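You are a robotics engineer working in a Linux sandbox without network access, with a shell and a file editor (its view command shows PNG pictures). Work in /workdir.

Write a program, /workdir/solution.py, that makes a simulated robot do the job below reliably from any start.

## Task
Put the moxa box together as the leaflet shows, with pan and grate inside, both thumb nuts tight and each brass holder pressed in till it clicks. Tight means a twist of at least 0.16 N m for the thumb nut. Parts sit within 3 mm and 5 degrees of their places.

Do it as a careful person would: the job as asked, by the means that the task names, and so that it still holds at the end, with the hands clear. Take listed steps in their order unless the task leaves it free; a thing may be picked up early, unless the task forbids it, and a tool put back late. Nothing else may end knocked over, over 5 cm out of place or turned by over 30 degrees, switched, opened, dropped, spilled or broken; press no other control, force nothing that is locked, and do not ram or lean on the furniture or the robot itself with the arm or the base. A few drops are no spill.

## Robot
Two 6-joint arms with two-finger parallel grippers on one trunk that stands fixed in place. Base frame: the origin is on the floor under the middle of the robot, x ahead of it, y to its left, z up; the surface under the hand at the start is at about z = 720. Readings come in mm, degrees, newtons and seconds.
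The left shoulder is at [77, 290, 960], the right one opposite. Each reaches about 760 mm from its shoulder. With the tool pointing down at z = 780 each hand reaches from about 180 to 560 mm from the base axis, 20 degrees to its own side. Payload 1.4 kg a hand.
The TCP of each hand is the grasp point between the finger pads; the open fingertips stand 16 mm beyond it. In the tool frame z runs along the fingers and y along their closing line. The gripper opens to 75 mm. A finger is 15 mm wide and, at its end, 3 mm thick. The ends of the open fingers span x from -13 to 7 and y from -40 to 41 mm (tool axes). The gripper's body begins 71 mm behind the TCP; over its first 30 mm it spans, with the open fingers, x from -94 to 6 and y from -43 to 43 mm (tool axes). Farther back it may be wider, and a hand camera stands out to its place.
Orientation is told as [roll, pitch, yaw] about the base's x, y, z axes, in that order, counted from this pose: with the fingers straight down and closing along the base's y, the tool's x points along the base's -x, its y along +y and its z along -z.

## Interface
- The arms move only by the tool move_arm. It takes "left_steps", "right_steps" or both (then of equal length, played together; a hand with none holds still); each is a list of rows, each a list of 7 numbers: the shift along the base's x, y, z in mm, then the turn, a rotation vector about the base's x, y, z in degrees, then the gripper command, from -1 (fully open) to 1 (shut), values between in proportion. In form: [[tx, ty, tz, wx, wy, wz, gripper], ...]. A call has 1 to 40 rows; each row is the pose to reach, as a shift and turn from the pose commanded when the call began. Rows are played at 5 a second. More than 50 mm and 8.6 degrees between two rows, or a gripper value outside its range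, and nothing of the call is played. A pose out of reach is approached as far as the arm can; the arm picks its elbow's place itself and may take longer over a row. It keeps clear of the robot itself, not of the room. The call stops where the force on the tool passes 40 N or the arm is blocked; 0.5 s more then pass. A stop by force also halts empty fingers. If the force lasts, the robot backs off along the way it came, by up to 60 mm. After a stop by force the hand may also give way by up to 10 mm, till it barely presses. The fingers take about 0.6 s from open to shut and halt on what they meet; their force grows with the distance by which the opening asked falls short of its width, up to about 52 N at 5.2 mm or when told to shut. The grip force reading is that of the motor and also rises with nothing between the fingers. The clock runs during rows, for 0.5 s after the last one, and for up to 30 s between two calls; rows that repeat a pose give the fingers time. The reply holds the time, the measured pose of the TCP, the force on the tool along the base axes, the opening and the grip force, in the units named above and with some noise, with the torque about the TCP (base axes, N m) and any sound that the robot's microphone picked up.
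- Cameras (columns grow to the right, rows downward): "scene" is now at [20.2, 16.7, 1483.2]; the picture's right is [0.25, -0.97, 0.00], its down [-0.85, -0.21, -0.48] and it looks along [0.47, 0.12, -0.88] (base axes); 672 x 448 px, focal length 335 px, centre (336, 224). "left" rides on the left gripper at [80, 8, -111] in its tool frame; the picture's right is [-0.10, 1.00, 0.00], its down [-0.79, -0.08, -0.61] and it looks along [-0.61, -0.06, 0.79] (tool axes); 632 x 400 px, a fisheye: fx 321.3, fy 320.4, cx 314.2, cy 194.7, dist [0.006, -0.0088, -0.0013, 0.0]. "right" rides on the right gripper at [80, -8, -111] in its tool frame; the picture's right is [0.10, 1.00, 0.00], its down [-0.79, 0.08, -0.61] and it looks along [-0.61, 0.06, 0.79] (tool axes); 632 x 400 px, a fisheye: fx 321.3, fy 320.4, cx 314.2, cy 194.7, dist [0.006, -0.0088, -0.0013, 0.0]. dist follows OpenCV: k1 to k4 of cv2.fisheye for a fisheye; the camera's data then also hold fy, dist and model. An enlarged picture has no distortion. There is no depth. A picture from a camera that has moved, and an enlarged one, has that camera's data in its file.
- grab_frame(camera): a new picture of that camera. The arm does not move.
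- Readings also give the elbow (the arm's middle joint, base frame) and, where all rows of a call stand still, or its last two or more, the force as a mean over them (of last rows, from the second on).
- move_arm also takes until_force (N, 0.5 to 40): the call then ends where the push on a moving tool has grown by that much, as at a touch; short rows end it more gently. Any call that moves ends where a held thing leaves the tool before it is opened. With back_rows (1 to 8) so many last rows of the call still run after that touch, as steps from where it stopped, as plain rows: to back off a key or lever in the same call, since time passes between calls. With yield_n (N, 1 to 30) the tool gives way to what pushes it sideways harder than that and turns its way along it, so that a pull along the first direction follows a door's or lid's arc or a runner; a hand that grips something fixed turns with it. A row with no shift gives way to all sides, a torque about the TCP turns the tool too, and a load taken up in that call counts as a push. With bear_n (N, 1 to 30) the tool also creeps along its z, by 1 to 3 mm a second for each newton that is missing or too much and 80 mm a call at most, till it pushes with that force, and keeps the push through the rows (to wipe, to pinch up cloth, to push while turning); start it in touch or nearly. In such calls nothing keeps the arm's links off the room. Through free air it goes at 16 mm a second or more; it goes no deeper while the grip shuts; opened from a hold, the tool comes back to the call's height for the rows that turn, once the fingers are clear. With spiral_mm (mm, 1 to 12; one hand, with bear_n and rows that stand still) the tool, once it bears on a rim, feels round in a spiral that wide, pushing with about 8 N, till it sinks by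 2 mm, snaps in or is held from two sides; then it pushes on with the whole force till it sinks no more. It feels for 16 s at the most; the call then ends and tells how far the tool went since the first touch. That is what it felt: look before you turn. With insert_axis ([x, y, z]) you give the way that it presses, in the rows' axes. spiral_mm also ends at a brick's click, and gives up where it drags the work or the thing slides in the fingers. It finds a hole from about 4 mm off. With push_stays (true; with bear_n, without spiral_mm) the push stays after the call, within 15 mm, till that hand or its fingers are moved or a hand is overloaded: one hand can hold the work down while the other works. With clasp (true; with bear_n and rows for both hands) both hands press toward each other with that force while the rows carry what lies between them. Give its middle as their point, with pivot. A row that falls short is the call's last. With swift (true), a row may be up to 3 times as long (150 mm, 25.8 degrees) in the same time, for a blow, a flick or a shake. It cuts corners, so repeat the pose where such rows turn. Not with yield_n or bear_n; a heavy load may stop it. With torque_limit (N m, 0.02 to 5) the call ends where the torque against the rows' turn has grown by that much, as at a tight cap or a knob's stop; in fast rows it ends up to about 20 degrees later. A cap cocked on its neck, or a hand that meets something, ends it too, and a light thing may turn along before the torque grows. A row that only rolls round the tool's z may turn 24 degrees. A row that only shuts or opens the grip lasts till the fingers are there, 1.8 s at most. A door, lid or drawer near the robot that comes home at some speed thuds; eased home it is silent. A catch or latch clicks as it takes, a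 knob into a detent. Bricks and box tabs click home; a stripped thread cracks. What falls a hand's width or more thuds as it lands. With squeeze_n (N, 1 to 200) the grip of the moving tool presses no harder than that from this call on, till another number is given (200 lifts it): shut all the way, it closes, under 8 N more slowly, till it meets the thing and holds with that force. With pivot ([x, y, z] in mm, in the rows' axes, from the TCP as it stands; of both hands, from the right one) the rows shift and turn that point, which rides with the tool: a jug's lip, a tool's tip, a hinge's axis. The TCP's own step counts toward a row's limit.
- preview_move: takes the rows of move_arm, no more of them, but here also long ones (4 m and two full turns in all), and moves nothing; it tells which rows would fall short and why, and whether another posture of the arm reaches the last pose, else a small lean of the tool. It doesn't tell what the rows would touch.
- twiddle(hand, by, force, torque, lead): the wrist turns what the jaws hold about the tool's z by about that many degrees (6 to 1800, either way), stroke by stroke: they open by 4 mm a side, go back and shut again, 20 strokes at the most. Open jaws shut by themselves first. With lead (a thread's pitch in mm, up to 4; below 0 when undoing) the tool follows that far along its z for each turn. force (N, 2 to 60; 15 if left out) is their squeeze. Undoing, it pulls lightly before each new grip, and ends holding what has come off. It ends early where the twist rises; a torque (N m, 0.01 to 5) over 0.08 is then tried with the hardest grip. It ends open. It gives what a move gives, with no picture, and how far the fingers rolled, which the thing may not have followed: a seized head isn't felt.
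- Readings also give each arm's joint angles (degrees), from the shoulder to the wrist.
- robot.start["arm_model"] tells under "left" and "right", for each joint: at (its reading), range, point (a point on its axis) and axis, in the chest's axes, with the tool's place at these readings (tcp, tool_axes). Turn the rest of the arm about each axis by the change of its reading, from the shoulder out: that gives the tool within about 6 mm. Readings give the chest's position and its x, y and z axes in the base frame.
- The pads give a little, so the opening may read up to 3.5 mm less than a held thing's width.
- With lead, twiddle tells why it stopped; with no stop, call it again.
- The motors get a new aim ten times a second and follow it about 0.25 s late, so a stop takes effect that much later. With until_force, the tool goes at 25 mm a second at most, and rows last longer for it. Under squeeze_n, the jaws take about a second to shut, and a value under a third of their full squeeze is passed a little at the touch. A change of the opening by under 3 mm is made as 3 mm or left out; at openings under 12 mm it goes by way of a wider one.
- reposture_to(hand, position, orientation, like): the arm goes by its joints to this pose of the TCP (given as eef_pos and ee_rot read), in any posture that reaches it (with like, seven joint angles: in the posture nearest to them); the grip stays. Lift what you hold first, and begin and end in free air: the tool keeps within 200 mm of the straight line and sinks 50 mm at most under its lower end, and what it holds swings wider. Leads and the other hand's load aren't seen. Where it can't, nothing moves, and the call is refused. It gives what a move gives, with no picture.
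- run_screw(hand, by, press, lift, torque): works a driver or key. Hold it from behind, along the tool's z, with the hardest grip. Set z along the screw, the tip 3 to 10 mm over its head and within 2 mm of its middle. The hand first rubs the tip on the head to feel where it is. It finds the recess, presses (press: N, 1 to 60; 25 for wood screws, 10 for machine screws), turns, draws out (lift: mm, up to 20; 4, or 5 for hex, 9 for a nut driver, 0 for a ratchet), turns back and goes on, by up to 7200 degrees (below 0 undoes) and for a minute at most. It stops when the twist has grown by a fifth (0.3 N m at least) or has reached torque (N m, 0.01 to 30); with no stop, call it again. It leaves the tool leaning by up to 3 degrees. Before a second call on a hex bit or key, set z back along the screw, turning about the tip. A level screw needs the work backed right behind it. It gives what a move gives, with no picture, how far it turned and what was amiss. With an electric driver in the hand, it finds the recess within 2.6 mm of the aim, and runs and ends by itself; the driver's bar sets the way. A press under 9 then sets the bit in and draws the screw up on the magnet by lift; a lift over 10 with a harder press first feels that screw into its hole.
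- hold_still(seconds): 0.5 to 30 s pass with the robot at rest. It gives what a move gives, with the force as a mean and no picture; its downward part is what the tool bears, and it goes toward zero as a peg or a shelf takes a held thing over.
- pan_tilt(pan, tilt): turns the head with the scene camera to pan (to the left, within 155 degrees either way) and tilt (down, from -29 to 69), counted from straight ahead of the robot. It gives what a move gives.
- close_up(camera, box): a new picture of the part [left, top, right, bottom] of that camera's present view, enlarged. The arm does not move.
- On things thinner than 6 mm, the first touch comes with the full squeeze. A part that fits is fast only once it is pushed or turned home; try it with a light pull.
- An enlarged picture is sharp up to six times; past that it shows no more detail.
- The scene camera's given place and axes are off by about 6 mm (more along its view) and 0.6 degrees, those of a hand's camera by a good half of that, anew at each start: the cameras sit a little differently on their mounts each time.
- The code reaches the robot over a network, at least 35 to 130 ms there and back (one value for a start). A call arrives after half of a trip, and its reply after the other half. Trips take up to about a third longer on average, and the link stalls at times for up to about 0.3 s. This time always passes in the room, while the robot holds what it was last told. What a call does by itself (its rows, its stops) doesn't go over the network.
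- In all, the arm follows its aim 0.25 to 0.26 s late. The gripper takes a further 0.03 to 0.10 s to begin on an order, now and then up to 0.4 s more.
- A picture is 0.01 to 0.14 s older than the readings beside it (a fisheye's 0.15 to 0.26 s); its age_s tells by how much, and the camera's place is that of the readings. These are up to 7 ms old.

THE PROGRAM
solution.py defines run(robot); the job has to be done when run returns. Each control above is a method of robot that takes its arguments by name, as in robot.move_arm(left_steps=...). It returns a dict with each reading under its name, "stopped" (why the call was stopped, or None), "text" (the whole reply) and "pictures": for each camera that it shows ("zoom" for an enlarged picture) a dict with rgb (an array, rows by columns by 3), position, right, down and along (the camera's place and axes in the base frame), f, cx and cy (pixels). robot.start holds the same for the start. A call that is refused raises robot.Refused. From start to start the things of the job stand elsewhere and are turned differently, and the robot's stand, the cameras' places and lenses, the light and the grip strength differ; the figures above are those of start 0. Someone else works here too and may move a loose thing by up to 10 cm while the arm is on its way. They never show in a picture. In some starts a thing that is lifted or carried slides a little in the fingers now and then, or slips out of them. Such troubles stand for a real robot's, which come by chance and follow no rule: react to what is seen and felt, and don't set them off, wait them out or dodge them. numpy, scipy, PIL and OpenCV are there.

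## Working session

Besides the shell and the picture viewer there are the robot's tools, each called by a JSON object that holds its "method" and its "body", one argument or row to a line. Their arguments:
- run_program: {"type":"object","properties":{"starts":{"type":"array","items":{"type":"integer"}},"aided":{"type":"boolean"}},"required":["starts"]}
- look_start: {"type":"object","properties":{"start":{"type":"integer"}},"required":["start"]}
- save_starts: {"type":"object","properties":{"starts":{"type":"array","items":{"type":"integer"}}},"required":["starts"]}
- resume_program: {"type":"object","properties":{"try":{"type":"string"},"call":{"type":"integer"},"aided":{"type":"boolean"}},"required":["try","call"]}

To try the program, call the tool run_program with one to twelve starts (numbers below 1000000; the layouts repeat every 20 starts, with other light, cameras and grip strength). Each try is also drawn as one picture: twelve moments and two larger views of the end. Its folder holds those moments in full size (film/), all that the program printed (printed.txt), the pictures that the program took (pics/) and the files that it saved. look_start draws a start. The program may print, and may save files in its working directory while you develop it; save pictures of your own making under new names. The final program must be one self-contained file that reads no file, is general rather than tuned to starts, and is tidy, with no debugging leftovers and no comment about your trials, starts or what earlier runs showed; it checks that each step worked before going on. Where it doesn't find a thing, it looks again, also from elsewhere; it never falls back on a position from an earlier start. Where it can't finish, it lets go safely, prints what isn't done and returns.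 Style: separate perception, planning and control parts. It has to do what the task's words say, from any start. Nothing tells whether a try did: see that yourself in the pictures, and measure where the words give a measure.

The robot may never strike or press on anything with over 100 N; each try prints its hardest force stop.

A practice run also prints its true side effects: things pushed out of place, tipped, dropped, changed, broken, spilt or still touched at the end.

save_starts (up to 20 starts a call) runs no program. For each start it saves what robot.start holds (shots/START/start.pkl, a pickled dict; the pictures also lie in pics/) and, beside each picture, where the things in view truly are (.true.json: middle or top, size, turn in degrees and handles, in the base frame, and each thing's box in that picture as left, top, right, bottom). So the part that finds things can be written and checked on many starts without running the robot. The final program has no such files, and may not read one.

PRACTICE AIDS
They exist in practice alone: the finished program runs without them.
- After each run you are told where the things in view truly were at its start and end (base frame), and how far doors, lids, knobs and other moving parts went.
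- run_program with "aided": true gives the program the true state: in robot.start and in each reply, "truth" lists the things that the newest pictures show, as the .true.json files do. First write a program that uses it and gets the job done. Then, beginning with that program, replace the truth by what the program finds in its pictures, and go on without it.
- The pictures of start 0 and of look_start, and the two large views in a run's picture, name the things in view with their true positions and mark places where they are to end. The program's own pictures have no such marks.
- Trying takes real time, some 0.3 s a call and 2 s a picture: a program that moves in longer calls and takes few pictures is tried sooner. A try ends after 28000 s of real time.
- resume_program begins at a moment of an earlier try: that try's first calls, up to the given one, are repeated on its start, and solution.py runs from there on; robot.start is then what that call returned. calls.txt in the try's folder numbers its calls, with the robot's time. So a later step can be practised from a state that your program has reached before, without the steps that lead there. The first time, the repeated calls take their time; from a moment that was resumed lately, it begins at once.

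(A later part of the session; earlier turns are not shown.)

```bash
cd /workdir && cat src/20_kit.py src/40_survey.py src/45_inspect.py
```

```text
# ======================================================================================
# The kit: what each thing looks like, and where it belongs
# ======================================================================================

# A finish is red, green, blue and gloss; a glossy face may look brighter or darker than its colour.
WOOD, BEECH, WALNUT = (240, 190, 108, 0), (232, 186, 132, 0), (115, 68, 48, 0)
GREEN, WHITE, BLACK, FLUTED = (148, 163, 135, 0), (232, 227, 216, 0), (60, 57, 57, 0), (34, 33, 33, 0)
PAPER, BAND, HERB = (255, 250, 228, 0), (50, 115, 70, 0), (160, 148, 95, 0)
STEEL, BRASS = (205, 201, 192, 0.7), (200, 146, 30, 0.45)

HOLES = [(33, -40), (33, 40), (-33, 40), (-33, -40)]        # for the holders, from the box's middle; far ones first
STUDS = [(0, -79), (0, 79)]
NUT_TRAVEL, PITCH = 6.0, 1.0                                # from where a nut's thread takes, down to the lid


def peg(diameter, low, high, finish, x=0.0, y=0.0):
    return Lathe([(diameter / 2, low, finish), (diameter / 2, high, finish), (0, high, None)], x, y)


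def plain(finish, *profile):
    return Lathe([(r, z, finish) for r, z in profile])


BOOTH = Shape("booth", Prism(Rect(1400, 1290), -30, 0, WHITE, sharp=False),
              Prism(Rect(20, 1290, 450, 0), -30, 900, WHITE, sharp=False),
              *[Prism(Rect(1400, 20, 0, y), -30, 900, WHITE, sharp=False) for y in (-650, 650)])
BOARD = Shape("board", Prism(Rect(320, 860), 0, 14, GREEN))
CLEATS = Shape("cleats", *[Prism(Rect(10, 144, x, 0), 0, 8, BEECH) for x in (-69.5, 69.5)],
               *[Prism(Rect(92, 10, 0, y), 0, 8, BEECH) for y in (-95.5, 95.5)])
STAND = Shape("stand", Prism(Disc(37), 0, 18, BEECH, (Disc(21),)))
BOX = Shape("box", Prism(Rect(128, 180), 0, 8, WOOD, (Rect(76, 104),)),
            Prism(Rect(128, 180), 8, 28, WOOD, (Rect(92, 120),)),
            Prism(Rect(128, 180), 28, 60, WOOD, (Rect(108, 136),)),
            *[peg(6, 60, 82, STEEL, *xy) for xy in STUDS])
PAN = Shape("pan", Prism(Rect(90, 118), 0, 4, STEEL, (Rect(80, 108),)), Prism(Rect(80, 108), 0, 2, STEEL),
            peg(16, 2, 18, STEEL))
GRATE = Shape("grate", Prism(Rect(106, 134), 0, 4, BLACK), peg(16, 4, 18, BLACK))
LID = Shape("lid", Prism(Rect(128, 180), 0, 10, WOOD, (*[Disc(25.5, *xy) for xy in HOLES],
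                                                       *[Disc(8, *xy) for xy in STUDS])), peg(22, 10, 36, WALNUT))
NUT = Shape("thumb nut", Lathe([(0, 0, BLACK), (12.4, 0, FLUTED), (12.4, 15.7, FLUTED), (10.5, 18, BLACK),
                                (0, 18, None)]))
HOLDER = Shape("brass holder", plain(BRASS, (9.5, 0), (10.5, 0), (12, 2), (12, 18), (15.5, 18), (15.5, 31),
                                     (14.5, 32), (11.5, 32), (9.5, 27), (9.5, 0)))
STICK = Shape("moxa stick", Lathe([(0, 0, HERB), (8, 0, HERB), (9.15, 1.3, PAPER), (9.15, 15.3, BAND),
                                   (9.15, 20.5, PAPER), (9.15, 69.5, BAND), (9.15, 74.7, PAPER), (9.15, 88.7, HERB),
                                   (8, 90, HERB), (0, 90, None)]))

PLATES = (PAN, GRATE, LID)
COUNTS = {PAN: 1, GRATE: 1, LID: 1, NUT: 2, HOLDER: 4, STICK: 4}
WEIGHTS = {PAN: 0.5, GRATE: 0.9, LID: 1.5, NUT: 0.1, HOLDER: 0.7, STICK: 0.1}
SURE, CONFIRMED = 0.65, 2.0     # how well a part was seen: clearly from afar, and from close by


@dataclass(eq=False)
class Seat:
    """The place of one part: on the box, or on the part that fills another seat."""
    shape: Shape
    place: tuple
    depth: float                # how far over its place the part is when it first meets the seat
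    host: "Seat" = None
    part: Body = None
    fast: bool = False          # whether a nut is tight, or a holder has clicked
    turned: float = 0.0         # how far a nut has been run down

    @property
    def done(self):
        return bool(self.part) and (self.fast or self.shape not in (NUT, HOLDER))

    @property
    def proud(self):
        """How far over its place the part is while it is only set in."""
        rest = {NUT: NUT_TRAVEL - PITCH * self.turned / (2 * np.pi), HOLDER: 1.0}.get(self.shape, 0.0)
        return 0.0 if self.fast else max(rest, 0.0)

    @property
    def hover(self):
        """How far above its place the part is held for a look at both."""
        return self.depth + (42 if self.shape is PAN else 14)


class Scene:
    """The work board with what is fixed to it, the parts that are seated, and those that lie about."""

    def __init__(self, board_pose):
        self.pose = board_pose
        self.booth = Body(BOOTH, board_pose)
        self.board = Body(BOARD, board_pose)
        self.box = Body(BOX, board_pose @ pose(at=(80, 0, 14)))
        self.stands = [Body(STAND, board_pose @ pose(at=(-10, -205 - 63 * i, 14))) for i in range(4)]
        self.fixtures = [self.board, Body(CLEATS, self.box.pose), self.box, *self.stands]
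        self.loose = {}             # each part, and how well it was seen
        self.phantoms = []          # what passed for a part from afar, but not from close by
        lid = Seat(LID, (0, 0, 60), 22)
        holders = [Seat(HOLDER, (*xy, -8), 18, lid) for xy in HOLES]
        self.seats = [Seat(PAN, (0, 0, 8), 20), Seat(GRATE, (0, 0, 28), 32), lid,
                      *[Seat(NUT, (*xy, 70), 12) for xy in STUDS], *holders,
                      *[Seat(STICK, (0, 0, 5), 27, holder) for holder in holders]]

    @property
    def seated(self):
        return [seat.part for seat in self.seats if seat.part]

    def bodies(self, *but):
        return [b for b in (self.booth, *self.fixtures, *self.seated, *self.loose) if b not in but]

    def host(self, seat):
        return seat.host.part if seat.host else self.box

    def goal(self, seat, over=0.0):
        return Body(seat.shape, self.host(seat).pose @ pose(at=np.add(seat.place, UP * over)))

    def sits_in(self, seat, body):
        """Whether a body is where a part that was set into a seat would be."""
        goal = self.goal(seat, seat.proud)
        off = body.middle - goal.middle
        askew = body.shape in PLATES and abs(body.pose[:3, 0] @ goal.pose[:3, 1]) > np.sin(rad(5))
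        upright = abs(body.axis[2]) if body.shape is STICK else body.axis[2]
        return norm(off[:2]) < 5 and abs(off[2]) < 3.5 and upright > np.cos(rad(5)) and not askew

    def put(self, seat, seen=None):
        """Notes a part as being in a seat. A lid has some play there, so it stays where it was seen."""
        seat.part = self.goal(seat, seat.proud)
        if seen and seat.shape is LID:
            seat.part = seen.at(pose(rot_z(heading(seen.pose[:, 0])), (*seen.pose[:2, 3], seat.part.pose[2, 3])))

    def adopt(self, seat):
        """Lets a loose part that was clearly seen in an empty seat fill it; returns whether there was one."""
        for body in self.surely_loose(seat.shape):
            if self.sits_in(seat, body):
                del self.loose[body]
                self.put(seat, body)
                return True
        return False

    def surely_loose(self, shape):
        return {body for body, match in self.loose.items() if body.shape is shape and match > SURE}

    def forget_doubtful(self):
        self.loose = {body: match for body, match in self.loose.items() if match > SURE}

    def dismiss(self, body):
        """Takes a loose part for a mistake."""
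        del self.loose[body]
        self.phantoms.append(body)

    def start_afresh(self, shape):
        """Takes the loose parts of a kind for mistakes; where none is left, the earlier ones get another chance."""
        parts = [body for body in self.loose if body.shape is shape]
        self.phantoms = [body for body in self.phantoms if parts or body.shape is not shape]
        for body in parts:
            self.dismiss(body)

    def all_found(self, shape):
        """Whether all parts of a kind are seated or were clearly seen."""
        return not self.missing(shape) and all(m > SURE for body, m in self.loose.items() if body.shape is shape)

    def missing(self, shape):
        return COUNTS[shape] - sum(body.shape is shape for body in self.bodies())

    def stand_of(self, body):
        """The stand that a stick is in, or None."""
        return next((stand for stand in self.stands if body.distance(stand.middle) < 0), None)

    def deceptions(self, body):
        """How often a part like this one has wrongly seemed to be at its place."""
        return sum(other.shape is body.shape and norm(other.middle - body.middle) < 15 for other in self.phantoms)

    def note(self, body, match):
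        """Adds a loose part, unless all of its kind are known, or its place is taken or has deceived before."""
        if self.missing(body.shape) and self.has_room(body) and self.deceptions(body) < (3 if match > SURE else 1):
            self.loose[body] = match
        return body in self.loose

    def has_room(self, body, *but):
        return all(other.distance(body.middle) > 2 and np.mean(other.distance(body.skin) < -3) < 0.25
                   for other in self.bodies(*but))

    def heights(self, points, *but):
        """The height of the topmost surface under or over each point."""
        eye = points.mean(0) + 1e5 * UP
        rays = unit(points - eye)
        return np.maximum(eye[2] + cast(self.bodies(*but), eye, rays)[0] * rays[:, 2], self.pose[2, 3])


# ======================================================================================
# Perception: finding the board and the loose parts
# ======================================================================================

TABLE_HEIGHT = 720.0
WORK_AREA = np.array([[-275.0, -600], [290, 560]])      # corners on the table, from the board's middle
CELL = 2.5


def balanced(rgb, seen):
    """Colours with the light's cast taken out; walls and table are nearly grey."""
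    shown = rgb[seen]
    bright = shown[(shown.min(1) > np.percentile(shown.min(1), 60)) & (shown.max(1) < 252)]
    return rgb / np.median(bright / bright[:, 1:2], axis=0) if len(bright) > 100 else rgb


def find_board(view):
    """The rough pose of the green work board, or None."""
    r, g, b = np.moveaxis(balanced(cv2.blur(view.rgb, (3, 3)), view.hidden == 0), -1, 0)
    green = (g - (r + b) / 2 > 0.06 * g) & (g > r) & (g > 45) & (view.hidden == 0)
    green = cv2.morphologyEx(green.astype(np.uint8), cv2.MORPH_OPEN, np.ones((3, 3)))
    count, labels, stats, _ = cv2.connectedComponentsWithStats(green)
    large = [k for k in range(1, count) if stats[k, cv2.CC_STAT_AREA] > 400]
    if not large:
        return None
    points = view.on_level(np.argwhere(np.isin(labels, large))[:, ::-1], TABLE_HEIGHT + 14)
    middle, size, angle = cv2.minAreaRect(points[:, :2].astype(np.float32))
    if abs(min(size) - 320) > 40 or abs(max(size) - 860) > 70:
        return None
    return pose(rot_z(wrap(rad(angle if size[0] < size[1] else angle + 90), np.pi)), (*middle, TABLE_HEIGHT))


class Chart:
    """What pictures from one eye show of the work area, laid out flat."""

    def __init__(self, views, scene):
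        xs, ys = (np.arange(a, b, CELL) for a, b in WORK_AREA.T)
        self.points = apply(scene.pose, np.stack(np.broadcast_arrays(xs[None], ys[:, None], 16.0), -1))
        self.eye, self.yaw = views[0].eye, heading(scene.pose[:, 0])
        rgb, self.seen = np.zeros(self.points.shape, np.float32), np.zeros(self.points.shape[:2], bool)
        for view in views:
            pixels = view.project(self.points)
            shown = view.shows(pixels, 1)
            rgb[shown] = view.sample(cv2.blur(view.rgb, (2, 2)), pixels + 0.5)[shown]
            self.seen |= shown
        self.rgb = balanced(rgb, self.seen).astype(np.float32) if self.seen.any() else rgb

    def cue(self, shape):
        """From 0 to 1, how much each cell has the colour that marks a shape."""
        r, g, b = np.moveaxis(self.rgb + 6, -1, 0)
        bright, warm = self.rgb.max(2) + 6, (r - b) / r
        around = cv2.morphologyEx(bright, cv2.MORPH_CLOSE, np.ones((21, 21)))
        cue = {PAN: lambda: np.minimum((0.3 - warm) * 8, (0.09 - (2 * g - r - b) / (2 * g)) * 25),
               GRATE: lambda: (0.6 - bright / np.median(bright[self.seen])) * 5,
               LID: lambda: (warm - 0.2) * 8,
               NUT: lambda: np.minimum((0.7 - bright / around) * 4, (0.45 - warm) * 6),
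               HOLDER: lambda: (warm - 0.5) * 4,
               STICK: lambda: ((g - r) / g - 0.2) * 6}[shape]()
        return np.clip(cue, 0, 1) * self.seen

    def peaks(self, score, least, apart):
        """The cells, best first, that beat all others within so many mm."""
        size = int(2 * apart / CELL) | 1
        cells = np.argwhere((score > least) & (score >= cv2.dilate(score, np.ones((size, size)))))
        return sorted(map(tuple, cells), key=lambda cell: -score[cell])

    def spots(self, shape):
        """Where small parts of a shape may be, best first; each with no known heading."""
        blur = {STICK: 3, NUT: 8, HOLDER: 11}[shape] / CELL
        score = cv2.GaussianBlur(self.cue(shape).astype(np.float32), (0, 0), blur)
        return [(self.points[cell], None) for cell in self.peaks(score, 0.3 if shape is NUT else 0.15, 12)]

    def rectangles(self, shape):
        """Where a plate may be, and its heading, best first."""
        tones = self.rgb @ TONES
        dx, dy = (cv2.Sobel(tones, cv2.CV_32F, *order) / 4 for order in ((1, 0), (0, 1)))
        xx, xy, yy = ((a * b).sum(2) for a, b in ((dx, dx), (dx, dy), (dy, dy)))
        inner = cv2.erode(self.seen.astype(np.uint8), np.ones((3, 3)))
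        half, cue = shape.solids[0].outline.half / CELL, self.cue(shape).astype(np.float32)
        grid = np.stack(np.meshgrid(*[np.arange(-50, 51)] * 2), -1)
        yaws, scores = rad(np.arange(0, 180, 6)), []
        for yaw in yaws:
            local, score = grid @ rot_z(yaw)[:2, :2], 1.0
            for k, (c, s) in enumerate(rot_z(yaw)[:2, :2].T):
                square = np.sqrt(np.maximum(c * c * xx + 2 * c * s * xy + s * s * yy, 0))
                steps = np.clip((square - 0.7 * np.sqrt(xx + yy)) / 4, 0, 1).astype(np.float32) * inner
                steps = cv2.dilate(steps, np.ones((3, 3)))
                for sign in (-1, 1):
                    side = (abs(local[..., k] - sign * half[k]) < 0.8) & (abs(local[..., 1 - k]) < half[1 - k])
                    score = score * (0.1 + cv2.filter2D(steps, -1, side / side.sum()))
            inside = np.all(abs(local) < half, axis=-1)
            scores.append(np.abs(score) ** 0.25 * (0.3 + 0.7 * cv2.filter2D(cue, -1, inside / inside.sum())))
        best, turn = np.max(scores, 0), np.argmax(scores, 0)
        return [(self.points[cell], self.yaw + yaws[turn[cell]]) for cell in self.peaks(best, 0.3, 25)]


def postures(shape, yaw):
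    """The ways in which a part may have come to rest."""
    if shape in PLATES:
        return [rot_z(yaw)]
    tilts = {NUT: {0: 1, 45: 8, 90: 12}, HOLDER: {0: 1, 180: 1, 81: 14}, STICK: {0: 1, 180: 1, 90: 24}}[shape]
    return [rot_z(2 * np.pi * k / n) @ rot_y(rad(tilt)) for tilt, n in tilts.items() for k in range(n)]


def rested(scene, body, *but):
    """The body let down on what is under it; a plate may tip over an edge."""
    if body.shape not in PLATES:
        under = scene.heights(body.middle + raised(Disc(8).rim(9)[0], 0), *but).max()
        return body.at(shifted(body.pose, UP * (under - body.skin[:, 2].min())))
    half = body.shape.solids[0].outline.half - 3
    local = raised(np.array(list(itertools.product(*np.linspace(-half, half, 13).T))), 0)
    under = scene.heights(apply(body.pose, local), *but)
    plane = linprog([0, 0, 1], -np.c_[local[:, :2], np.ones(len(local))], -under, bounds=(None, None)).x
    R = body.pose[:3, :3] @ rot_between(UP, unit(np.r_[-plane[:2], 1]))
    return body.at(pose(R, (*body.pose[:2, 3], plane[2])))


def levelled(body):
    """A plate laid flat, with its heading kept; other parts stay as they are."""
    return body.at(pose(rot_z(heading(body.pose[:, 0])), body.pose[:3, 3])) if body.shape in PLATES else body


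def mark_of(shape):
    """The point in a shape that its colour marks."""
    return UP * {STICK: 18}.get(shape, shape.solids[0].high / 2 if shape in PLATES else shape.height / 2)


def guesses(scene, shape, eye, point, yaw, *but):
    """The resting poses of a part whose mark lies on the ray from the eye through a point."""
    mark, ray, found = mark_of(shape), unit(point - eye), []
    first_hit = eye[2] + ray[2] * min(cast(scene.bodies(*but), eye, ray[None])[0][0], norm(point - eye) + 50)
    for R, level in itertools.product(postures(shape, yaw), {round(first_hit), TABLE_HEIGHT, TABLE_HEIGHT + 14}):
        level -= (shape.skin @ R[2] - mark @ R[2]).min()
        for _ in range(2):
            at = eye + ray * (level - eye[2]) / ray[2]
            body = rested(scene, Body(shape, pose(R, at - R @ mark)), *but)
            level = apply(body.pose, mark)[2]
        steady = not 0.5 < body.tilt < 1 or np.ptp(scene.heights(body.middle + raised(Disc(40).rim(9)[0], 0), *but)) > 5
        if abs(level - at[2]) < 3 and steady and not any(np.allclose(body.pose, b.pose, atol=0.2) for b in found):
            found.append(body)
    return [body for body in found if shape in PLATES or scene.has_room(body, *but)]


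def resting_doubt(body, shift):
    """The covariance of the pose of a part that was seen to rest somewhere."""
    if body.shape in PLATES:
        return spreads([shift, shift, 0.3], [0.3 + (body.tilt > 0.03)] * 2 + [4])
    standing = abs(body.axis[2]) > 0.995
    return spreads([shift, shift, 0.3 if standing else 0.8], 0.5 if standing else [4, 4, 12])


def merit(fit):
    """How well a fit shows a part; most parts stand upright."""
    return fit.match * min(1, fit.count / 36) + 0.06 * (fit.pose[2, 2] > 0.995)


def identify(scene, views, bodies, *but):
    """The guess that fits the views best, with its match; where none fits well, they are tried a little aside."""
    others = scene.bodies(*but)

    def ranked(guessed, search):
        fits = [fit_body(views, body, others, resting_doubt(body, 0.7 * search), search, 2) for body in guessed]
        return [(merit(fit), bodies[0].at(fit.pose)) for fit in sorted(fits, key=merit, reverse=True)]

    def refined(guessed):
        return ranked([rested(scene, levelled(body), *but) for _, body in ranked(guessed, 9)[:4]], 3)

    best = refined(bodies)
    if best[0][0] < SURE and bodies[0].shape.round:
        likely = [body for body in bodies if abs(body.axis[2]) > 0.995][:3] + [body for _, body in best[:2]]
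        best += refined([body.at(shifted(body.pose, rot_z(rad(azimuth))[:, 0] * 10))
                         for body in likely for azimuth in range(0, 360, 72)])
    return max(best, key=lambda pair: pair[0])


def credit(scene, view, body):
    """From 0 to 1, how far what its edges suggest is borne out by a part's colours, or by a plate's place."""
    if body.shape in PLATES:
        return 0.55 if on_wood(scene, view.eye, body.middle) else 1.0
    return np.clip((filling(view, body, scene.bodies()) - 0.05) / 0.2, 0, 1)


def in_stands(scene, camera, whole):
    """Notes the sticks that stand in their stands."""
    for stand in scene.stands:
        stick = Body(STICK, stand.pose)
        if scene.missing(STICK) and all(body.distance(stick.middle) > 3 for body in scene.loose):
            fit = fit_body([camera.zoom(whole, stick.skin, 6)], stick, scene.bodies(), spreads([1, 1, 0.5], 2), 4)
            if fit.match > 0.4 and fit.count > 15:
                scene.note(stick.at(fit.pose), fit.match)


def in_holes(scene, camera, whole):
    """What may be a holder that has fallen into one of the lid's holes, with its match."""
    for seat in scene.seats:
        if seat.shape is HOLDER and scene.host(seat) and not seat.part:
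            upright, caught = scene.goal(seat, seat.proud), scene.goal(seat, 9.5)
            askew = [caught.at(turned(caught.pose, rot_z(rad(azimuth)) @ rot_y(rad(tilt)), caught.middle))
                     for tilt in (18, 36) for azimuth in range(0, 360, 45)]
            views = [camera.zoom(whole, np.vstack([body.skin for body in askew]), 3 if whole.fisheye else 6)]
            fit = max((fit_body(views, body, scene.bodies(), spreads(2.5, 8), 6) for body in (upright, *askew)),
                      key=merit)
            yield merit(fit) * credit(scene, views[0], upright.at(fit.pose)), upright.at(fit.pose)


def sightings(scene, camera, whole, chart, shape):
    """What may be a part of this shape, with its match, in the order of promise."""
    marks = chart.rectangles(shape) if shape in PLATES else chart.spots(shape)
    for wooden in (False, True):
        if wooden and shape is HOLDER:
            yield from in_holes(scene, camera, whole)
        for point, yaw in (mark for mark in marks if on_wood(scene, chart.eye, mark[0]) == wooden):
            bodies = [] if explained(scene, shape, chart.eye, point) else guesses(scene, shape, chart.eye, point, yaw)
            if bodies:
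                view = camera.zoom(whole, np.vstack([body.skin for body in bodies]), 3 if whole.fisheye else 6)
                match, body = identify(scene, [view], bodies)
                yield match * credit(scene, view, body), body


def search(scene, camera, whole, views):
    """Looks in the views for all parts whose place isn't known for sure, and notes those that it finds."""
    earlier = [(match, body) for body, match in scene.loose.items() if match < SURE]
    scene.forget_doubtful()
    in_stands(scene, camera, whole)
    wanted = [shape for shape in (LID, GRATE, PAN, HOLDER, NUT, STICK) if scene.missing(shape)]
    chart = Chart(views, scene) if wanted else None
    for shape in wanted:
        doubtful = []
        for match, body in sightings(scene, camera, whole, chart, shape):
            if match < SURE or not scene.note(body, match):
                doubtful.append((match, body))
            if not scene.missing(shape) or len(doubtful) > 9:
                break
        for match, body in sorted(doubtful + earlier, key=lambda pair: -pair[0]):
            if match > 0.3 and body.shape is shape:
                scene.note(body, match)


def known_round(scene, eye, point, diameter):
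    """The finishes and shapes of the known things that the eye should see round a point."""
    bodies = scene.bodies()
    _, looks, index = cast(bodies, eye, unit(point + raised(Disc(diameter).rim(9)[0], 0) - eye))
    return looks, [bodies[k].shape for k in index if k >= 0]


def explained(scene, shape, eye, point):
    """Whether a thing that is known already accounts for what shows at a point."""
    looks, shapes = known_round(scene, eye, point, 8)
    return (np.sum(looks[:, :3].max(1) < 120) if shape is NUT else shapes.count(shape)) > len(looks) / 2


def on_wood(scene, eye, point):
    """Whether wood is known to be at a point; its colour and its holes can pass for small parts."""
    looks, shapes = known_round(scene, eye, point, 30)
    return sum(shape in (BOX, LID) for shape in shapes) > len(looks) / 2


def still_there(scene, views, body, least):
    """Whether the views bear a body out, or don't show its place."""
    fit = fit_body(views, body, scene.bodies(body), spreads(1, 1.5), 3, 2)
    return fit.match > least or fit.count < 8


def survey(scene, head):
    """Brings the list of loose parts up to date with the head's camera."""
    whole = head.frame()
    corners = apply(scene.pose, list(itertools.product(*WORK_AREA.T, [0])))
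    views = head.tiles(whole, corners)
    scene.forget_doubtful()
    scene.loose = {body: match for body, match in scene.loose.items()
                   if still_there(scene, views, body, 0.25 if match == CONFIRMED else 0.4)}
    search(scene, head, whole, views)


# ======================================================================================
# Perception: a close look with a hand's camera
# ======================================================================================

def close_views(camera, whole, *bodies):
    """The view that shows some bodies best: an enlarged one where they are small enough."""
    points = np.vstack([body.skin for body in bodies])
    fits = np.ptp(whole.project(points), axis=0).max() < 0.6 * whole.size[1]
    return [camera.zoom(whole, points, 3)] if fits else [whole]


def wrong_end(view, nut):
    """Whether a nut's hole shows at the end that is taken for its top, or is missing at the other."""
    facing = unit(view.eye - nut.middle) @ nut.axis
    grid = np.stack(np.meshgrid(*[np.arange(-7, 7.1, 0.5)] * 2), -1)
    face = apply(nut.pose, np.dstack([grid, np.full(grid.shape[:2], NUT.height * (facing > 0))]))
    bright, r = cv2.GaussianBlur(view.sample(view.tones, view.project(face))[..., 0], (0, 0), 2), norm(grid, axis=-1)
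    holed = bright[r < 4].min() < 0.6 * np.median(bright[(r > 4.5) & (r < 7)])
    return abs(facing) > 0.3 and holed == (facing > 0)


def find_again(scene, camera, whole, body):
    """A loose part as it shows from close by, or None where it isn't about where it was."""
    views, others = close_views(camera, whole, body), scene.bodies(body)

    def fitted(guess):
        shaky = 5 if guess.shape in PLATES and guess.tilt > 0.03 else 0.3
        return fit_body(views, guess, others, resting_doubt(guess, 3) + spreads([0, 0, 0.8], [shaky, shaky, 0]), 5)

    fits = [fitted(body)]
    if not scene.stand_of(body):
        fits.append(fitted(identify(scene, views, [body], body)[1]))
        rivals = [] if body.shape in PLATES else guesses(scene, body.shape, whole.eye,
                                                         apply(body.pose, mark_of(body.shape)), None, body)
        fits += [fitted(identify(scene, views, rivals, body)[1])] if rivals else []
    fit = max(zip((0.02, 0.04, 0), fits), key=lambda pair: pair[0] + merit(pair[1]))[1]
    least = SURE if body.shape in PLATES and not scene.deceptions(body) else 0.45     # a shifted plate half fits
    if fit.match < least or fit.count < 20 or not scene.has_room(body.at(fit.pose), body):
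        return None
    if body.shape is NUT and wrong_end(views[0], body.at(fit.pose)):
        fit = fitted(body.at(fit.pose).flipped)
    return body.at(fit.pose)


def see_seated(scene, camera, whole, seat):
    """The part in or at a seat as it shows, or None."""
    body = scene.goal(seat, seat.proud)
    fit = fit_body(close_views(camera, whole, body), body, scene.bodies(seat.part), spreads([1, 1, 3], 1.5), 6)
    return body.at(fit.pose) if fit.match > 0.4 and fit.count > 15 else None


def fit_held(scene, arm, views, slip, sunk):
    """Fits the part in a hand; it has sunk by so much, and may have slid by about so many mm and degrees."""
    part, R = arm.load.at(shifted(arm.load.pose, -UP * sunk)), arm.tool[:3, :3]
    pads = np.eye(6)
    pads[:3, :3] = pads[3:, 3:] = R
    pads[:3, 3:] = np.cross(R.T, part.middle - apply(arm.tool, (0, 0, 9))).T
    doubt = pads @ spreads([slip, 0.4, slip], [0.7, 2 * slip, 0.7]) @ pads.T
    doubt[3:, 3:] += np.outer(part.axis, part.axis) * rad(slip) ** 2
    return fit_body(views, part, scene.bodies(), doubt, 2.5 * slip + 0.03 * part.shape.radius, 4)


def see_held(scene, arm, views, slips):
    """The part in a hand as it shows, or None; it is sought farther off for as long as it isn't clearly seen."""
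    fits = []
    for slip, sunk in slips:
        if not any(fit.match > SURE for fit in fits):
            fit = fit_held(scene, arm, views, slip, sunk)
            fits += [fit] if fit.match > (SURE if sunk else 0.4) and fit.count > 12 else []
    return arm.held.at(max(fits, key=lambda fit: fit.match).pose) if fits else None
```

```bash
cd /workdir && cat src/30_fit.py src/35_calibration.py; tail -5 runs/038_start300/calls.log | cut -c1-200; ls runs/038_start300/pics | tail -5; cat dev/replay.py dev/util.py
```

```text
# ======================================================================================
# Perception: pictures, and fitting solids to their edges
# ======================================================================================

TONES = np.array([[0.2, 1.2, 0.0], [0.2, -1.2, 0.8], [0.2, 0.0, -0.8]], np.float32)   # brightness, two hues


class View:
    """A picture with its lens, and the pose (right, down, along) that its camera is taken to have."""

    def __init__(self, picture):
        self.rgb = np.asarray(picture["rgb"], np.float32)
        self.size = np.array(self.rgb.shape[1::-1])
        self.focal = np.array([picture["f"], picture.get("fy", picture["f"])], float)
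        self.centre = np.array([picture["cx"], picture["cy"]]) - 0.5
        self.fisheye = picture.get("model") == "fisheye"
        self.bend = np.r_[1.0, picture["dist"]][::-1] if self.fisheye else None
        axes = np.c_[picture["right"], picture["down"], picture["along"]]
        self.given = pose(Rotation.from_matrix(axes).as_matrix(), picture["position"])
        self.pose = self.given
        self.hidden = np.zeros(self.rgb.shape[:2], np.uint8)
        self.tones = cv2.GaussianBlur(self.rgb @ TONES, (0, 0), 0.7)

    @property
    def eye(self):
        return self.pose[:3, 3]

    def project(self, points):
        p = (np.asarray(points, float) - self.eye) @ self.pose[:3, :3]
        if not self.fisheye:
            return self.centre + self.focal * p[..., :2] / np.maximum(p[..., 2:], 1.0)
        off_axis = np.arctan2(norm(p[..., :2], axis=-1, keepdims=True), p[..., 2:]).clip(0, 1.5)
        return self.centre + self.focal * unit(p[..., :2]) * off_axis * np.polyval(self.bend, off_axis ** 2)

    def across(self, points, along):
        """The direction in the picture that is square to each edge."""
        return unit(self.project(points + 0.1 * along) - self.project(points))[:, ::-1] * [1, -1]

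    def rays(self, pixels):
        p = (np.asarray(pixels, float) - self.centre) / self.focal
        if not self.fisheye:
            return unit(np.concatenate([p, np.ones_like(p[..., :1])], -1)) @ self.pose[:3, :3].T
        bent = off_axis = norm(p, axis=-1, keepdims=True)
        for _ in range(3):
            off_axis = bent / np.polyval(self.bend, off_axis ** 2)
        return np.concatenate([unit(p) * np.sin(off_axis), np.cos(off_axis)], -1) @ self.pose[:3, :3].T

    def on_level(self, pixels, z):
        """Where the rays of these pixels meet a level plane."""
        rays = self.rays(pixels)
        return self.eye + rays * (z - self.eye[2]) / np.minimum(rays[..., 2:], -1e-3)

    def scale(self, point):
        """Pixels to a millimetre at a point."""
        return self.focal[0] / norm(point - self.eye)

    def shows(self, pixels, border=3):
        inside = np.all((pixels >= border) & (pixels < self.size - 1 - border), axis=-1)
        column, row = np.moveaxis(np.clip(np.rint(pixels), 0, self.size - 1).astype(int), -1, 0)
        return inside & (self.hidden[row, column] == 0)

    def hide(self, points):
        """Marks the outline round these points as covered by the robot."""
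        pixels = self.project(points).clip(-5000, 5000).astype(np.int32)
        cv2.fillConvexPoly(self.hidden, cv2.convexHull(pixels), 1)

    def sample(self, image, pixels):
        flat = pixels.astype(np.float32).reshape(len(pixels), -1, 2)
        values = cv2.remap(image, flat, None, cv2.INTER_LINEAR, borderMode=cv2.BORDER_REPLICATE)
        return values.reshape(*pixels.shape[:-1], *image.shape[2:])


def expected_edges(view, bodies, others, spacing=7.0):
    """The edges that some bodies should show in a view: points, directions, steps in tone, gloss, trust."""
    found = [(np.zeros((0, 3)), np.zeros((0, 3)))]
    for body in bodies:
        eye = apply(inv(body.pose), view.eye)
        step = min(spacing / view.scale(body.middle), body.shape.reach / 6)
        found += [(apply(body.pose, points), along @ body.pose[:3, :3].T) for solid in body.shape.solids
                  if solid.sharp for points, along in solid.edges(eye, step)]
    points, along = stacked(found)
    pixels, across = view.project(points), view.across(points, along)
    keep = np.flatnonzero(view.shows(pixels + 2 * across) & view.shows(pixels - 2 * across))
    if not len(keep):
        return points[keep], along[keep], np.zeros((0, 3)), np.zeros(0), np.zeros(0)
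    everything = [*bodies, *others]
    depth = cast(everything, view.eye, unit(points[keep] - view.eye), len(bodies))[0]
    keep = keep[depth > norm(points[keep] - view.eye, axis=1) - 0.7]
    beside = view.rays(np.vstack([pixels[keep] + s * across[keep] for s in (-1.3, 1.3)]))
    _, looks, index = cast(everything, view.eye, beside, len(bodies))
    looks, index = looks.reshape(2, -1, 4), index.reshape(2, -1)
    contrast, gloss = (looks[1] - looks[0])[:, :3] @ TONES, looks[..., 3].max(0)
    clear = (norm(contrast, axis=1) > 9) | ((gloss > 0) & (index[0] != index[1]))
    clear &= index.min(0) >= 0
    faint = (looks[..., 3].min(0) > 0) | (looks[..., :3].max((0, 2)) < 70) & bodies[0].shape.round
    trust = np.where(faint & (index[0] == index[1]), 0.2, 1.0)
    return points[keep[clear]], along[keep[clear]], contrast[clear], gloss[clear], trust[clear]


class Edges:
    """Expected edges, and the steps in a picture that lie within some pixels of each."""

    def __init__(self, view, search, points, along, contrast, gloss=0.0, trust=1.0):
        self.view, self.points, self.trust = view, points, trust * np.ones(len(points))
        self.pixels, self.across = view.project(points), view.across(points, along)
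        self.offsets = self.strengths = np.zeros((0, 1))
        if len(points):
            self.find(contrast, gloss, search)

    def __len__(self):
        return len(self.points)

    def find(self, contrast, gloss, search):
        """Notes, across each edge, the few steps in the picture that are most like the one expected."""
        s = np.arange(-search - 1.5, search + 1.6, 0.5)
        path = self.pixels[:, None] + s[:, None] * self.across[:, None]
        along = self.across[:, None, ::-1] * [-1, 1]
        tones = sum(self.view.sample(self.view.tones, path + t * along) for t in (-1.2, 0, 1.2)) / 3
        steps, s = tones[:, 4:] - tones[:, :-4], s[2:-2]
        size = norm(steps, axis=2)
        likeness = np.einsum("nsk,nk->ns", steps, unit(contrast)) / np.maximum(size, 1e-6)
        likeness = np.maximum(likeness, np.reshape(gloss, (-1, 1)))
        before, here, after = size[:, :-2], size[:, 1:-1], size[:, 2:]
        peak = (here >= before) & (here > after) & self.view.shows(path[:, 3:-3], 2)
        wanted = np.clip(np.minimum(0.3 * norm(contrast, axis=1, keepdims=True), 0.16 * tones[:, 3:-3, 0]), 6, 20)
        strength = peak * np.clip((here - 2) / wanted, 0, 1) ** 2 * np.clip((likeness[:, 1:-1] - 0.2) / 0.5, 0, 1)
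        place = s[1:-1] + 0.25 * (after - before) / np.maximum(2 * here - before - after, 1e-6)
        best = np.argsort(-strength * (1 + here / 100), axis=1)[:, :5]
        self.offsets = np.take_along_axis(place, best, 1).clip(-999, 999)
        self.strengths = np.take_along_axis(strength, best, 1)

    def slopes(self, about):
        """How each edge moves across itself, in pixels, with a step of its body about a point."""
        by_shift = np.stack([((self.view.project(self.points + 0.1 * e) - self.pixels) * self.across).sum(1) * 10
                             for e in np.eye(3)], 1)
        return np.c_[by_shift, np.cross(self.points - about, by_shift)]

    def pull(self, moves, blur):
        """For edges moved by so much: how far off the picture's steps lie, and how much each counts."""
        gaps = self.offsets - moves[:, None]
        weights = self.strengths * np.exp(-0.5 * (gaps / blur) ** 2)
        total = weights.sum(1)
        return (weights * gaps).sum(1) / np.maximum(total, 1e-9), self.trust * total / (total + 0.15)

    def match(self, moves, blur):
        """For edges moved by so much: how well the picture bears each out, from 0 to 1."""
        gaps = (self.offsets.T.astype(np.float32) - moves.T[..., None, :].astype(np.float32)) / blur
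        return (self.strengths.T * np.exp(-0.5 * gaps ** 2)).max(-2).T


def spreads(shift, turn):
    """The covariance of a step with these spreads, in mm and degrees, along the base's axes."""
    return np.diag(np.r_[np.ones(3) * shift, np.ones(3) * rad(turn)] ** 2)


def first_step(edge_sets, slopes, doubt, so_far, reach):
    """The best of a grid of steps along the two directions in which doubt moves the edges most."""
    root = np.linalg.cholesky(doubt)
    _, sizes, ways = np.linalg.svd(np.vstack(slopes) @ root, full_matrices=False)
    ways = (root @ ways[:2].T) / sizes[:2] * np.sqrt(sum(map(len, slopes)) / 2)
    ticks = np.linspace(-reach, reach, 2 * min(int(reach / 1.5), 10) + 1)
    steps = ways @ np.reshape(np.meshgrid(ticks, ticks), (2, -1))
    blur = max(1.3, reach / 10)
    score = sum(e.trust @ e.match(J @ steps, blur) for e, J in zip(edge_sets, slopes))
    whole = steps + so_far[:, None]
    score = score / sum(e.trust.sum() for e in edge_sets) - 0.008 * (whole * np.linalg.solve(doubt, whole)).sum(0)
    return steps[:, score.argmax()]


def solve_step(edge_sets, about, doubt, so_far, reach):
    """The step that brings edges onto their pictures, and the information that the pictures hold on it."""
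    edge_sets = [e for e in edge_sets if len(e)]
    slopes = [e.slopes(about) for e in edge_sets]
    step, prior = np.zeros(6), inv(doubt)
    if reach > 4 and sum(map(len, slopes)) > 6:
        step = first_step(edge_sets, slopes, doubt, so_far, reach)
    for width in np.geomspace(max(1.5, reach / 4), max(0.9, reach / 12), 10):
        information, gradient = np.zeros((6, 6)), np.zeros(6)
        for edges, J in zip(edge_sets, slopes):
            gaps, weights = edges.pull(J @ step, width)
            weights = weights / (0.35 * width) ** 2 / (1 + weights.sum() / 40)
            information += J.T @ (J * weights[:, None])
            gradient += J.T @ (weights * gaps)
        step += np.linalg.solve(information + prior, gradient - prior @ (step + so_far))
    return step, information


@dataclass
class Fit:
    pose: np.ndarray
    information: np.ndarray     # on a step about the point that the fit turned round
    match: float                # the share of the expected edges that the pictures show
    count: float


def mean_match(edge_sets, step, about, blur):
    count = sum(e.trust.sum() for e in edge_sets)
    return sum(e.trust @ e.match(e.slopes(about) @ step, blur) for e in edge_sets if len(e)) / max(count, 1), count


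def fit_body(views, body, others, doubt, search, rounds=3):
    """Fits a body's pose to views; doubt is the covariance of its pose, search how far to look in mm."""
    T, about = body.pose, body.middle
    scale = max(view.scale(about) for view in views)
    for reach in np.geomspace(max(search * scale, 3.0), 3.0, rounds):
        edge_sets = [Edges(view, reach, *expected_edges(view, [body.at(T)], others)) for view in views]
        step, information = solve_step(edge_sets, about, doubt, step_between(body.pose, T, about), reach)
        T = moved(T, step, about)
    return Fit(T, information, *mean_match(edge_sets, step, about, max(1.0, 0.4 * scale)))


def unlikeness(rgb, looks):
    """How far colours are from finishes; brightness counts little, since it changes with light and shade."""
    r, g, b = (np.log(rgb + 12) - np.log(looks[:, :3] + 12)).T
    return np.sqrt(((r + g + b) / 2.1) ** 2 + ((r - b) / 0.25) ** 2 + ((g - (r + b) / 2) / 0.1) ** 2)


def filling(view, body, others):
    """The share of a body's outline in which the picture's colours are more its own than those behind it."""
    corners = view.project(body.skin)
    pixels = np.stack(np.meshgrid(*np.linspace(corners.min(0), corners.max(0), 30).T), -1).reshape(-1, 2)
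    pixels = pixels[view.shows(pixels)]
    _, own, index = cast([body, *others], view.eye, view.rays(pixels), 1)
    pixels, own = pixels[index == 0], own[index == 0]
    behind = cast(others, view.eye, view.rays(pixels))[1]
    telling = unlikeness(own[:, :3], behind) > 0.7
    if telling.sum() < 10:
        return 0.5
    rgb = view.sample(cv2.blur(view.rgb, (3, 3)), pixels[telling])
    return np.mean(unlikeness(rgb, own[telling]) < unlikeness(rgb, behind[telling]))


def fit_camera(views, expected, doubt, about):
    """Fits the common pose of views to the edges that are expected in each; doubt is its covariance."""
    first = views[0].pose
    search = 3 * np.sqrt(np.trace(doubt[3:, 3:]) / 3 + np.trace(doubt[:3, :3]) / 3 / norm(about - first[:3, 3]) ** 2)
    search = min(search, 0.14) * max(view.focal[0] for view in views)
    for reach in np.geomspace(max(search, 4.0), 3.0, 2 + int(search > 8) + int(search > 25)):
        edge_sets = [Edges(view, reach, *expected(view)) for view in views]
        step, information = solve_step(edge_sets, about, doubt, step_between(views[0].pose, first, about), reach)
        for view in views:
            view.pose = inv(moved(np.eye(4), step, about)) @ view.pose
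    return Fit(views[0].pose, information, *mean_match(edge_sets, step, about, 1.0))


# ======================================================================================
# Perception: where the hands and the cameras truly are
# ======================================================================================

class Calibration:
    """A Kalman filter for what lies between an arm's readings and the true poses of its tool and camera."""
    OFFSETS, SAG, BASE, MOUNT, REST = slice(0, 6), slice(6, 10), slice(10, 16), slice(16, 22), slice(22, 28)
    SPREADS = np.r_[rad([2.2] * 6 + [0.3] * 4), 8, 8, 6, rad([0.7, 0.7, 0.1]), 4, 3, 5, rad([0.3] * 3),
                    0.6, 0.6, 0.6, rad([0.2] * 3)]

    def __init__(self, linkage, mount):
        self.linkage, self.drawn_mount = linkage, mount
        self.state, self.covariance = np.zeros(len(self.SPREADS)), np.diag(self.SPREADS ** 2)
        self.last, self.unbase = None, np.eye(4)

    def bend(self, q, x):
        return x[self.OFFSETS] + np.r_[0, x[self.SAG] * self.linkage.loads(q), 0]

    def tool(self, q, x=None):
        x = self.state if x is None else x
        T = moved(self.linkage.tool(q + self.bend(q, x)), x[self.BASE], self.linkage.base)
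        return moved(T, x[self.REST], T[:3, 3])

    def mount(self, x=None):
        return moved(self.drawn_mount, (self.state if x is None else x)[self.MOUNT], self.drawn_mount[:3, 3])

    def joints(self, T):
        """The readings at which the tool truly has a pose, or None where it is out of reach."""
        x = self.state
        q = self.linkage.solve(self.unbase @ moved(T, -x[self.REST], T[:3, 3]))
        return None if q is None else q - self.bend(q - self.bend(q, x), x)

    def rough_joints(self, T):
        """The same to about a degree, but quicker."""
        q = self.linkage.solve(self.unbase @ T)
        return None if q is None else q - self.state[self.OFFSETS]

    def arrive(self, q):
        """What the model leaves unexplained holds only near the posture where it was seen."""
        kept = 0.0 if self.last is None else 0.95 * np.exp(-norm(q - self.last) / 0.8)
        self.last = q
        self.state[self.REST] *= kept
        self.covariance[self.REST] *= kept
        self.covariance[:, self.REST] *= kept
        self.covariance[self.REST, self.REST] += np.diag((1 - kept ** 2) * self.SPREADS[self.REST] ** 2)

    def learn(self, views, camera_of, expected, about, slack=1.0):
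        """Fits the views' pose to the expected edges; camera_of gives that pose for a state."""
        prior = camera_of(self.state)
        H = np.column_stack([step_between(prior, camera_of(self.state + nudge), about)
                             for nudge in np.diag(self.SPREADS / 100)]) / (self.SPREADS / 100)
        doubt = H @ self.covariance @ H.T + spreads(0.15, 0.04) * slack ** 2
        for view in views:
            view.pose = prior
        fit = fit_camera(views, expected, doubt, about)
        if fit.match < 0.5 or fit.count < 40:
            for view in views:
                view.pose = prior
            return False
        gain = self.covariance @ H.T @ inv(doubt)
        self.state = self.state + gain @ step_between(prior, fit.pose, about)
        self.covariance = self.covariance - gain @ (doubt - inv(fit.information + inv(doubt))) @ gain.T
        self.unbase = inv(moved(np.eye(4), self.state[self.BASE], self.linkage.base))
        return True


class Camera:
    """Takes pictures, and gives each its true pose and the outline of what the robot covers."""

    def __init__(self, robot, name):
        self.robot, self.name = robot, name

    def frame(self):
        return self.placed(View(self.robot.grab_frame(camera=self.name)["pictures"][self.name]))

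    def enlarge(self, whole, middle, size):
        size = np.minimum(size, whole.size)
        corner = np.clip(middle - size / 2, 0, whole.size - size)
        box = [int(v) for v in np.r_[corner, corner + size]]
        return self.placed(View(self.robot.close_up(camera=self.name, box=box)["pictures"]["zoom"]))

    def zoom(self, whole, points, most):
        """An enlarged picture, at most so many times, that holds these points."""
        pixels = whole.project(points)
        form = np.full(2, whole.size[0]) if whole.fisheye else whole.size
        share = max(1 / most, 1.25 * (np.ptp(pixels, axis=0) / form).max())
        return self.enlarge(whole, (pixels.min(0) + pixels.max(0)) / 2, form * min(share, (whole.size / form).min()))


class HandCamera(Camera):
    def __init__(self, robot, arm):
        super().__init__(robot, arm.side)
        self.arm, self.model = arm, arm.model

    def placed(self, view):
        T, width = self.arm.tool, self.arm.width
        view.pose = T @ self.model.mount()
        view.hidden[:] = 0
        tip, root = FINGER_OUTLINE[1:], [*FINGER_OUTLINE[[0, 1, 8, 9]], (7, 25, -52), (7, 25, -71), (-88, 25, -48),
                                         (-60, 0, -48), (7, 0, -71)]
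        for points, side in itertools.product((tip, root), (-1, 1)):
            view.hide(apply(T, np.vstack([finger(points + np.array(margin), width, side)
                                          for margin in ((0.3, 0.4, 0.4), (0, -0.4, 0))])))
        view.hide(apply(T, list(itertools.product((-94, 8), (-60, -20, 20, 60), (-57, -101)))))
        if view.fisheye:
            rows, columns = np.indices(view.hidden.shape)
            view.hidden[np.hypot(columns - view.centre[0], rows - view.centre[1]) > 1.04 * view.focal[0]] = 1
        return view

    def learn_mount(self, whole):
        """Finds how the camera sits on the hand, from the outlines of the empty fingers."""
        outlines = [finger(FINGER_OUTLINE, self.arm.width, side)[::side] for side in (-1, 1)]
        view = self.zoom(whole, apply(self.arm.tool, np.vstack(outlines)), 3)
        view.hidden[:] = 0
        points, along = stacked(line(a, b, 1.2) for outline in outlines for a, b in zip(outline, outline[1:]))

        def expected(view):
            shown = view.shows(view.project(points))
            return points[shown], along[shown], np.tile([-50.0, 0, 0], (shown.sum(), 1))

        return self.model.learn([view], self.model.mount, expected, np.zeros(3))

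    def learn_pose(self, views, scene, held=None):
        """Finds where the hand truly is, from the things in the views that stay put."""
        q = self.arm.joints
        self.model.arrive(q)
        landmarks = scene.fixtures + [part for part in scene.seated if part.shape is LID]
        others = scene.bodies(*landmarks) + ([held] if held else [])
        found = any(self.model.learn(views, lambda x: self.model.tool(q, x) @ self.model.mount(x),
                                     lambda view: expected_edges(view, landmarks, others, 9.0),
                                     self.arm.tool[:3, 3], slack) for slack in (1, 25))
        for view in views:
            self.placed(view)
        return found


class HeadCamera(Camera):
    def __init__(self, robot, arms):
        super().__init__(robot, "scene")
        self.arms, self.error = arms, np.eye(4)

    def placed(self, view):
        view.pose = view.given @ self.error
        view.hidden[:] = 0
        ball = unit(np.array([p for p in itertools.product((-1, 0, 1), repeat=3) if any(p)], float))
        for arm in self.arms:
            joints = arm.linkage.frames(arm.joints)[0]
            for a, b in zip(joints[:4], joints[1:]):
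                view.hide(np.vstack([a + 60 * ball, b + 60 * ball]))
            centres, radii = hand_balls(OPEN)
            view.hide(np.vstack(apply(arm.tool, centres[::2])[:, None] + (radii[::2, None, None] + 14) * ball))
        return view

    def tiles(self, whole, points):
        """Enlarged pictures that together hold these points."""
        pixels, size = whole.project(points).clip(0, whole.size), whole.size / 3
        low, high = pixels.min(0) + size / 2, pixels.max(0) - size / 2
        counts = 1 + np.ceil(np.maximum(high - low, 0) / (size - 4)).astype(int)
        columns, rows = map(np.linspace, low, high, counts)
        return [self.enlarge(whole, np.array(middle), size) for middle in itertools.product(columns, rows)]

    def learn_pose(self, scene):
        """Ties the camera to the scene's fixtures."""
        whole = self.frame()
        views = [whole, *self.tiles(whole, scene.fixtures[0].skin)]
        others = scene.bodies(*scene.fixtures)
        for chosen, doubt in (([whole], spreads(8, 1)), (views[1:], spreads(3, 0.5))):
            fit = fit_camera(chosen, lambda view: expected_edges(view, scene.fixtures, others, 9.0), doubt,
                             scene.box.middle)
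            self.error = inv(whole.given) @ fit.pose
            for view in views:
                self.placed(view)
        return fit.match > 0.45
# still True moxa stick [587. 189. 836.] 0.87
# still True moxa stick [521. 188. 836.] 0.94
# still True moxa stick [522. 108. 836.] 0.87
# LAST LOOK True
# RESULT [1, 1, 1, 1, 1, 1, 1, 1, 1, 1, 1, 1, 1]
776_zoom.png
778_scene.json
778_scene.png
779_zoom.json
779_zoom.png
"""offline head survey on the pictures of an earlier run"""
from fake import *
sys.path.insert(0,'/workdir/tools');from pic import pics
import u14
def replay(run,call,filled,y0=150):
    m=pics(run);c=min(k for k in m if k>=call and m[k].endswith('scene.png'))
    lg={'frame':loadpic(m[c]),'tiles':[]}
    while m.get(c+1,'').endswith('zoom.png'): c+=1;lg['tiles'].append((None,loadpic(m[c])))
    R=Fake(lg);arms=[]
    for a in u14.ARMS:
        a.joints=a.linkage.solve(parking(y0,a.side));a.tool=a.linkage.tool(a.joints);arms.append(a)
    head=HeadCamera(R,arms);sc=Scene(find_board(head.frame()))
    for i in filled: sc.seats[i].fast=i>4;sc.put(sc.seats[i])
    head.learn_pose(sc);return sc,head
def logged():
    f=getattr(lib.sightings,'orig',lib.sightings)
    def g(scene,camera,whole,chart,shape):
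        for m,b in f(scene,camera,whole,chart,shape):
            W=pose(at=(488,150,720))@inv(scene.pose)
            print('   ',shape.name,apply(W,b.middle).round(),'t%.0f m%.2f'%(deg(b.tilt),m),'fill %.2f'%filling(camera.zoom(whole,b.skin,6),b,scene.bodies()));yield m,b
    g.orig=f;lib.sightings=g
CASES=[('030_start5',205,[1,2,3],'nut on lid 553,209'),('030_start15',205,[1,2,3],'nut on lid'),('030_start9',458,[1,2,3],'nut on lid'),
 ('030_start5',654,[1,2,3,4,5,6],'holder upright at 395,20; holes empty'),('030_start5',735,[1,2,3,4,5,6,7],'hole empty'),('030_start5',901,[1,2,3,4,5,6,7],'cocked 532,115 t39'),
 ('030_start9',609,[1,2,3,4,5,6],'cocked 534,190 t37'),('029_start15',906,[2,5,6,7],'cocked 535,112 t19'),
 ('030_start9',1278,[1,2,3,4,5,6,7,8,9,10,11],'stick on lid 560,118'),('030_start15',959,[1,2,3,4,5,6,7,8,9,10,11],'stick on lid 565,111'),('030_start5',1440,[1,2,3,4,5,6,7,9],'stick 491,-94')]
if __name__=='__main__':
    logged()
    for k in map(int,sys.argv[1:]) if sys.argv[1:] else range(len(CASES)):
        run,call,filled,what=CASES[k];print(k,run,call,what);sc,head=replay(run,call,filled);t=time.time();survey(sc,head)
        print('  =>',[f'{b.shape.name[-4:]}{b.middle.round()}t{deg(b.tilt):.0f}:{m:.2f}' for b,m in sc.loose.items() if m<SURE or b.middle[2]>790],len(sc.loose),'%.0fs'%(time.time()-t))
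import sys,json,pickle,time; sys.path.insert(0,'/workdir/dev')
import lib
from lib import *
np.set_printoptions(precision=2,suppress=True,linewidth=170)
def draw(view,bodies,others=(),k=2,crop=None,name=None,spacing=5):
    e=Edges(view,3,*expected_edges(view,bodies,list(others),spacing))
    im=cv2.resize(view.rgb.clip(0,255).astype(np.uint8)[:,:,::-1],None,fx=k,fy=k,interpolation=cv2.INTER_CUBIC)
    cs,_=cv2.findContours(cv2.resize(view.hidden,None,fx=k,fy=k,interpolation=cv2.INTER_NEAREST),cv2.RETR_LIST,cv2.CHAIN_APPROX_NONE)
    cv2.drawContours(im,cs,-1,(255,0,255),1)
    for p,m in zip(e.pixels,e.match(np.zeros(len(e)),max(1,.4*view.scale(bodies[0].middle))) if len(e) else []):
        cv2.circle(im,tuple(np.rint(((p+.5)*k-.5)*16).astype(int)),16,(255,60,0) if m>0.4 else (0,0,255),-1,cv2.LINE_AA,4)
    if crop is not None: im=im[int(crop[1]*k):int(crop[3]*k),int(crop[0]*k):int(crop[2]*k)]
    if name: cv2.imwrite(name,im)
    return im
def tile(ims,cols,name):
    h=max(i.shape[0] for i in ims);w=max(i.shape[1] for i in ims)
    M=np.zeros((h*((len(ims)+cols-1)//cols),w*cols,3),np.uint8)
    for k,i in enumerate(ims): M[k//cols*h:k//cols*h+i.shape[0],k%cols*w:k%cols*w+i.shape[1]]=i
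    cv2.imwrite(name,M)
def loadpic(path):
    d=json.load(open(path.replace('.png','.json')));d['rgb']=cv2.imread(path)[:,:,::-1];return d
def fixtures(y0):
    return [Body(lib.BOARD,pose(at=(488,y0,720))),Body(lib.BOX,pose(at=(568,y0,734))),Body(lib.CLEATS,pose(at=(568,y0,734)))]+[Body(lib.STAND,pose(at=(478,y0-205-63*i,734))) for i in range(4)]
def homes(y0):
    return [Body(lib.LID,pose(at=(543,y0+250,734))),Body(lib.PAN,pose(at=(388,y0+190,734))),Body(lib.GRATE,pose(at=(393,y0+350,734)))]+[Body(lib.STICK,pose(at=(478,y0-205-63*i,734))) for i in range(4)]
def table(y0=0): return Body(lib.BOOTH,pose(at=(488,150,720)))
FING=np.array([(x,t,z) for x,ts,z in [(9,(-2,5),18),(-7,(-2,5),18),(9,(-2,24),-48),(9,(-2,25),-71),(-88,(-2,22),-46),(-88,(-2,22),-71)] for t in ts],float)
def hidehand(v,T,w):
    for s in (-1,1): v.hide(apply(T,(FING+[0,w/2,0])*[1,s,1]))
    v.hide(apply(T,[(x,y,z) for x in (-94,8) for y in (-52,0,52) for z in (-56,-101)]))
    if v.fisheye:
        yy,xx=np.mgrid[:400,:632];v.hidden[np.hypot(xx-314,yy-195)>335]=1
```

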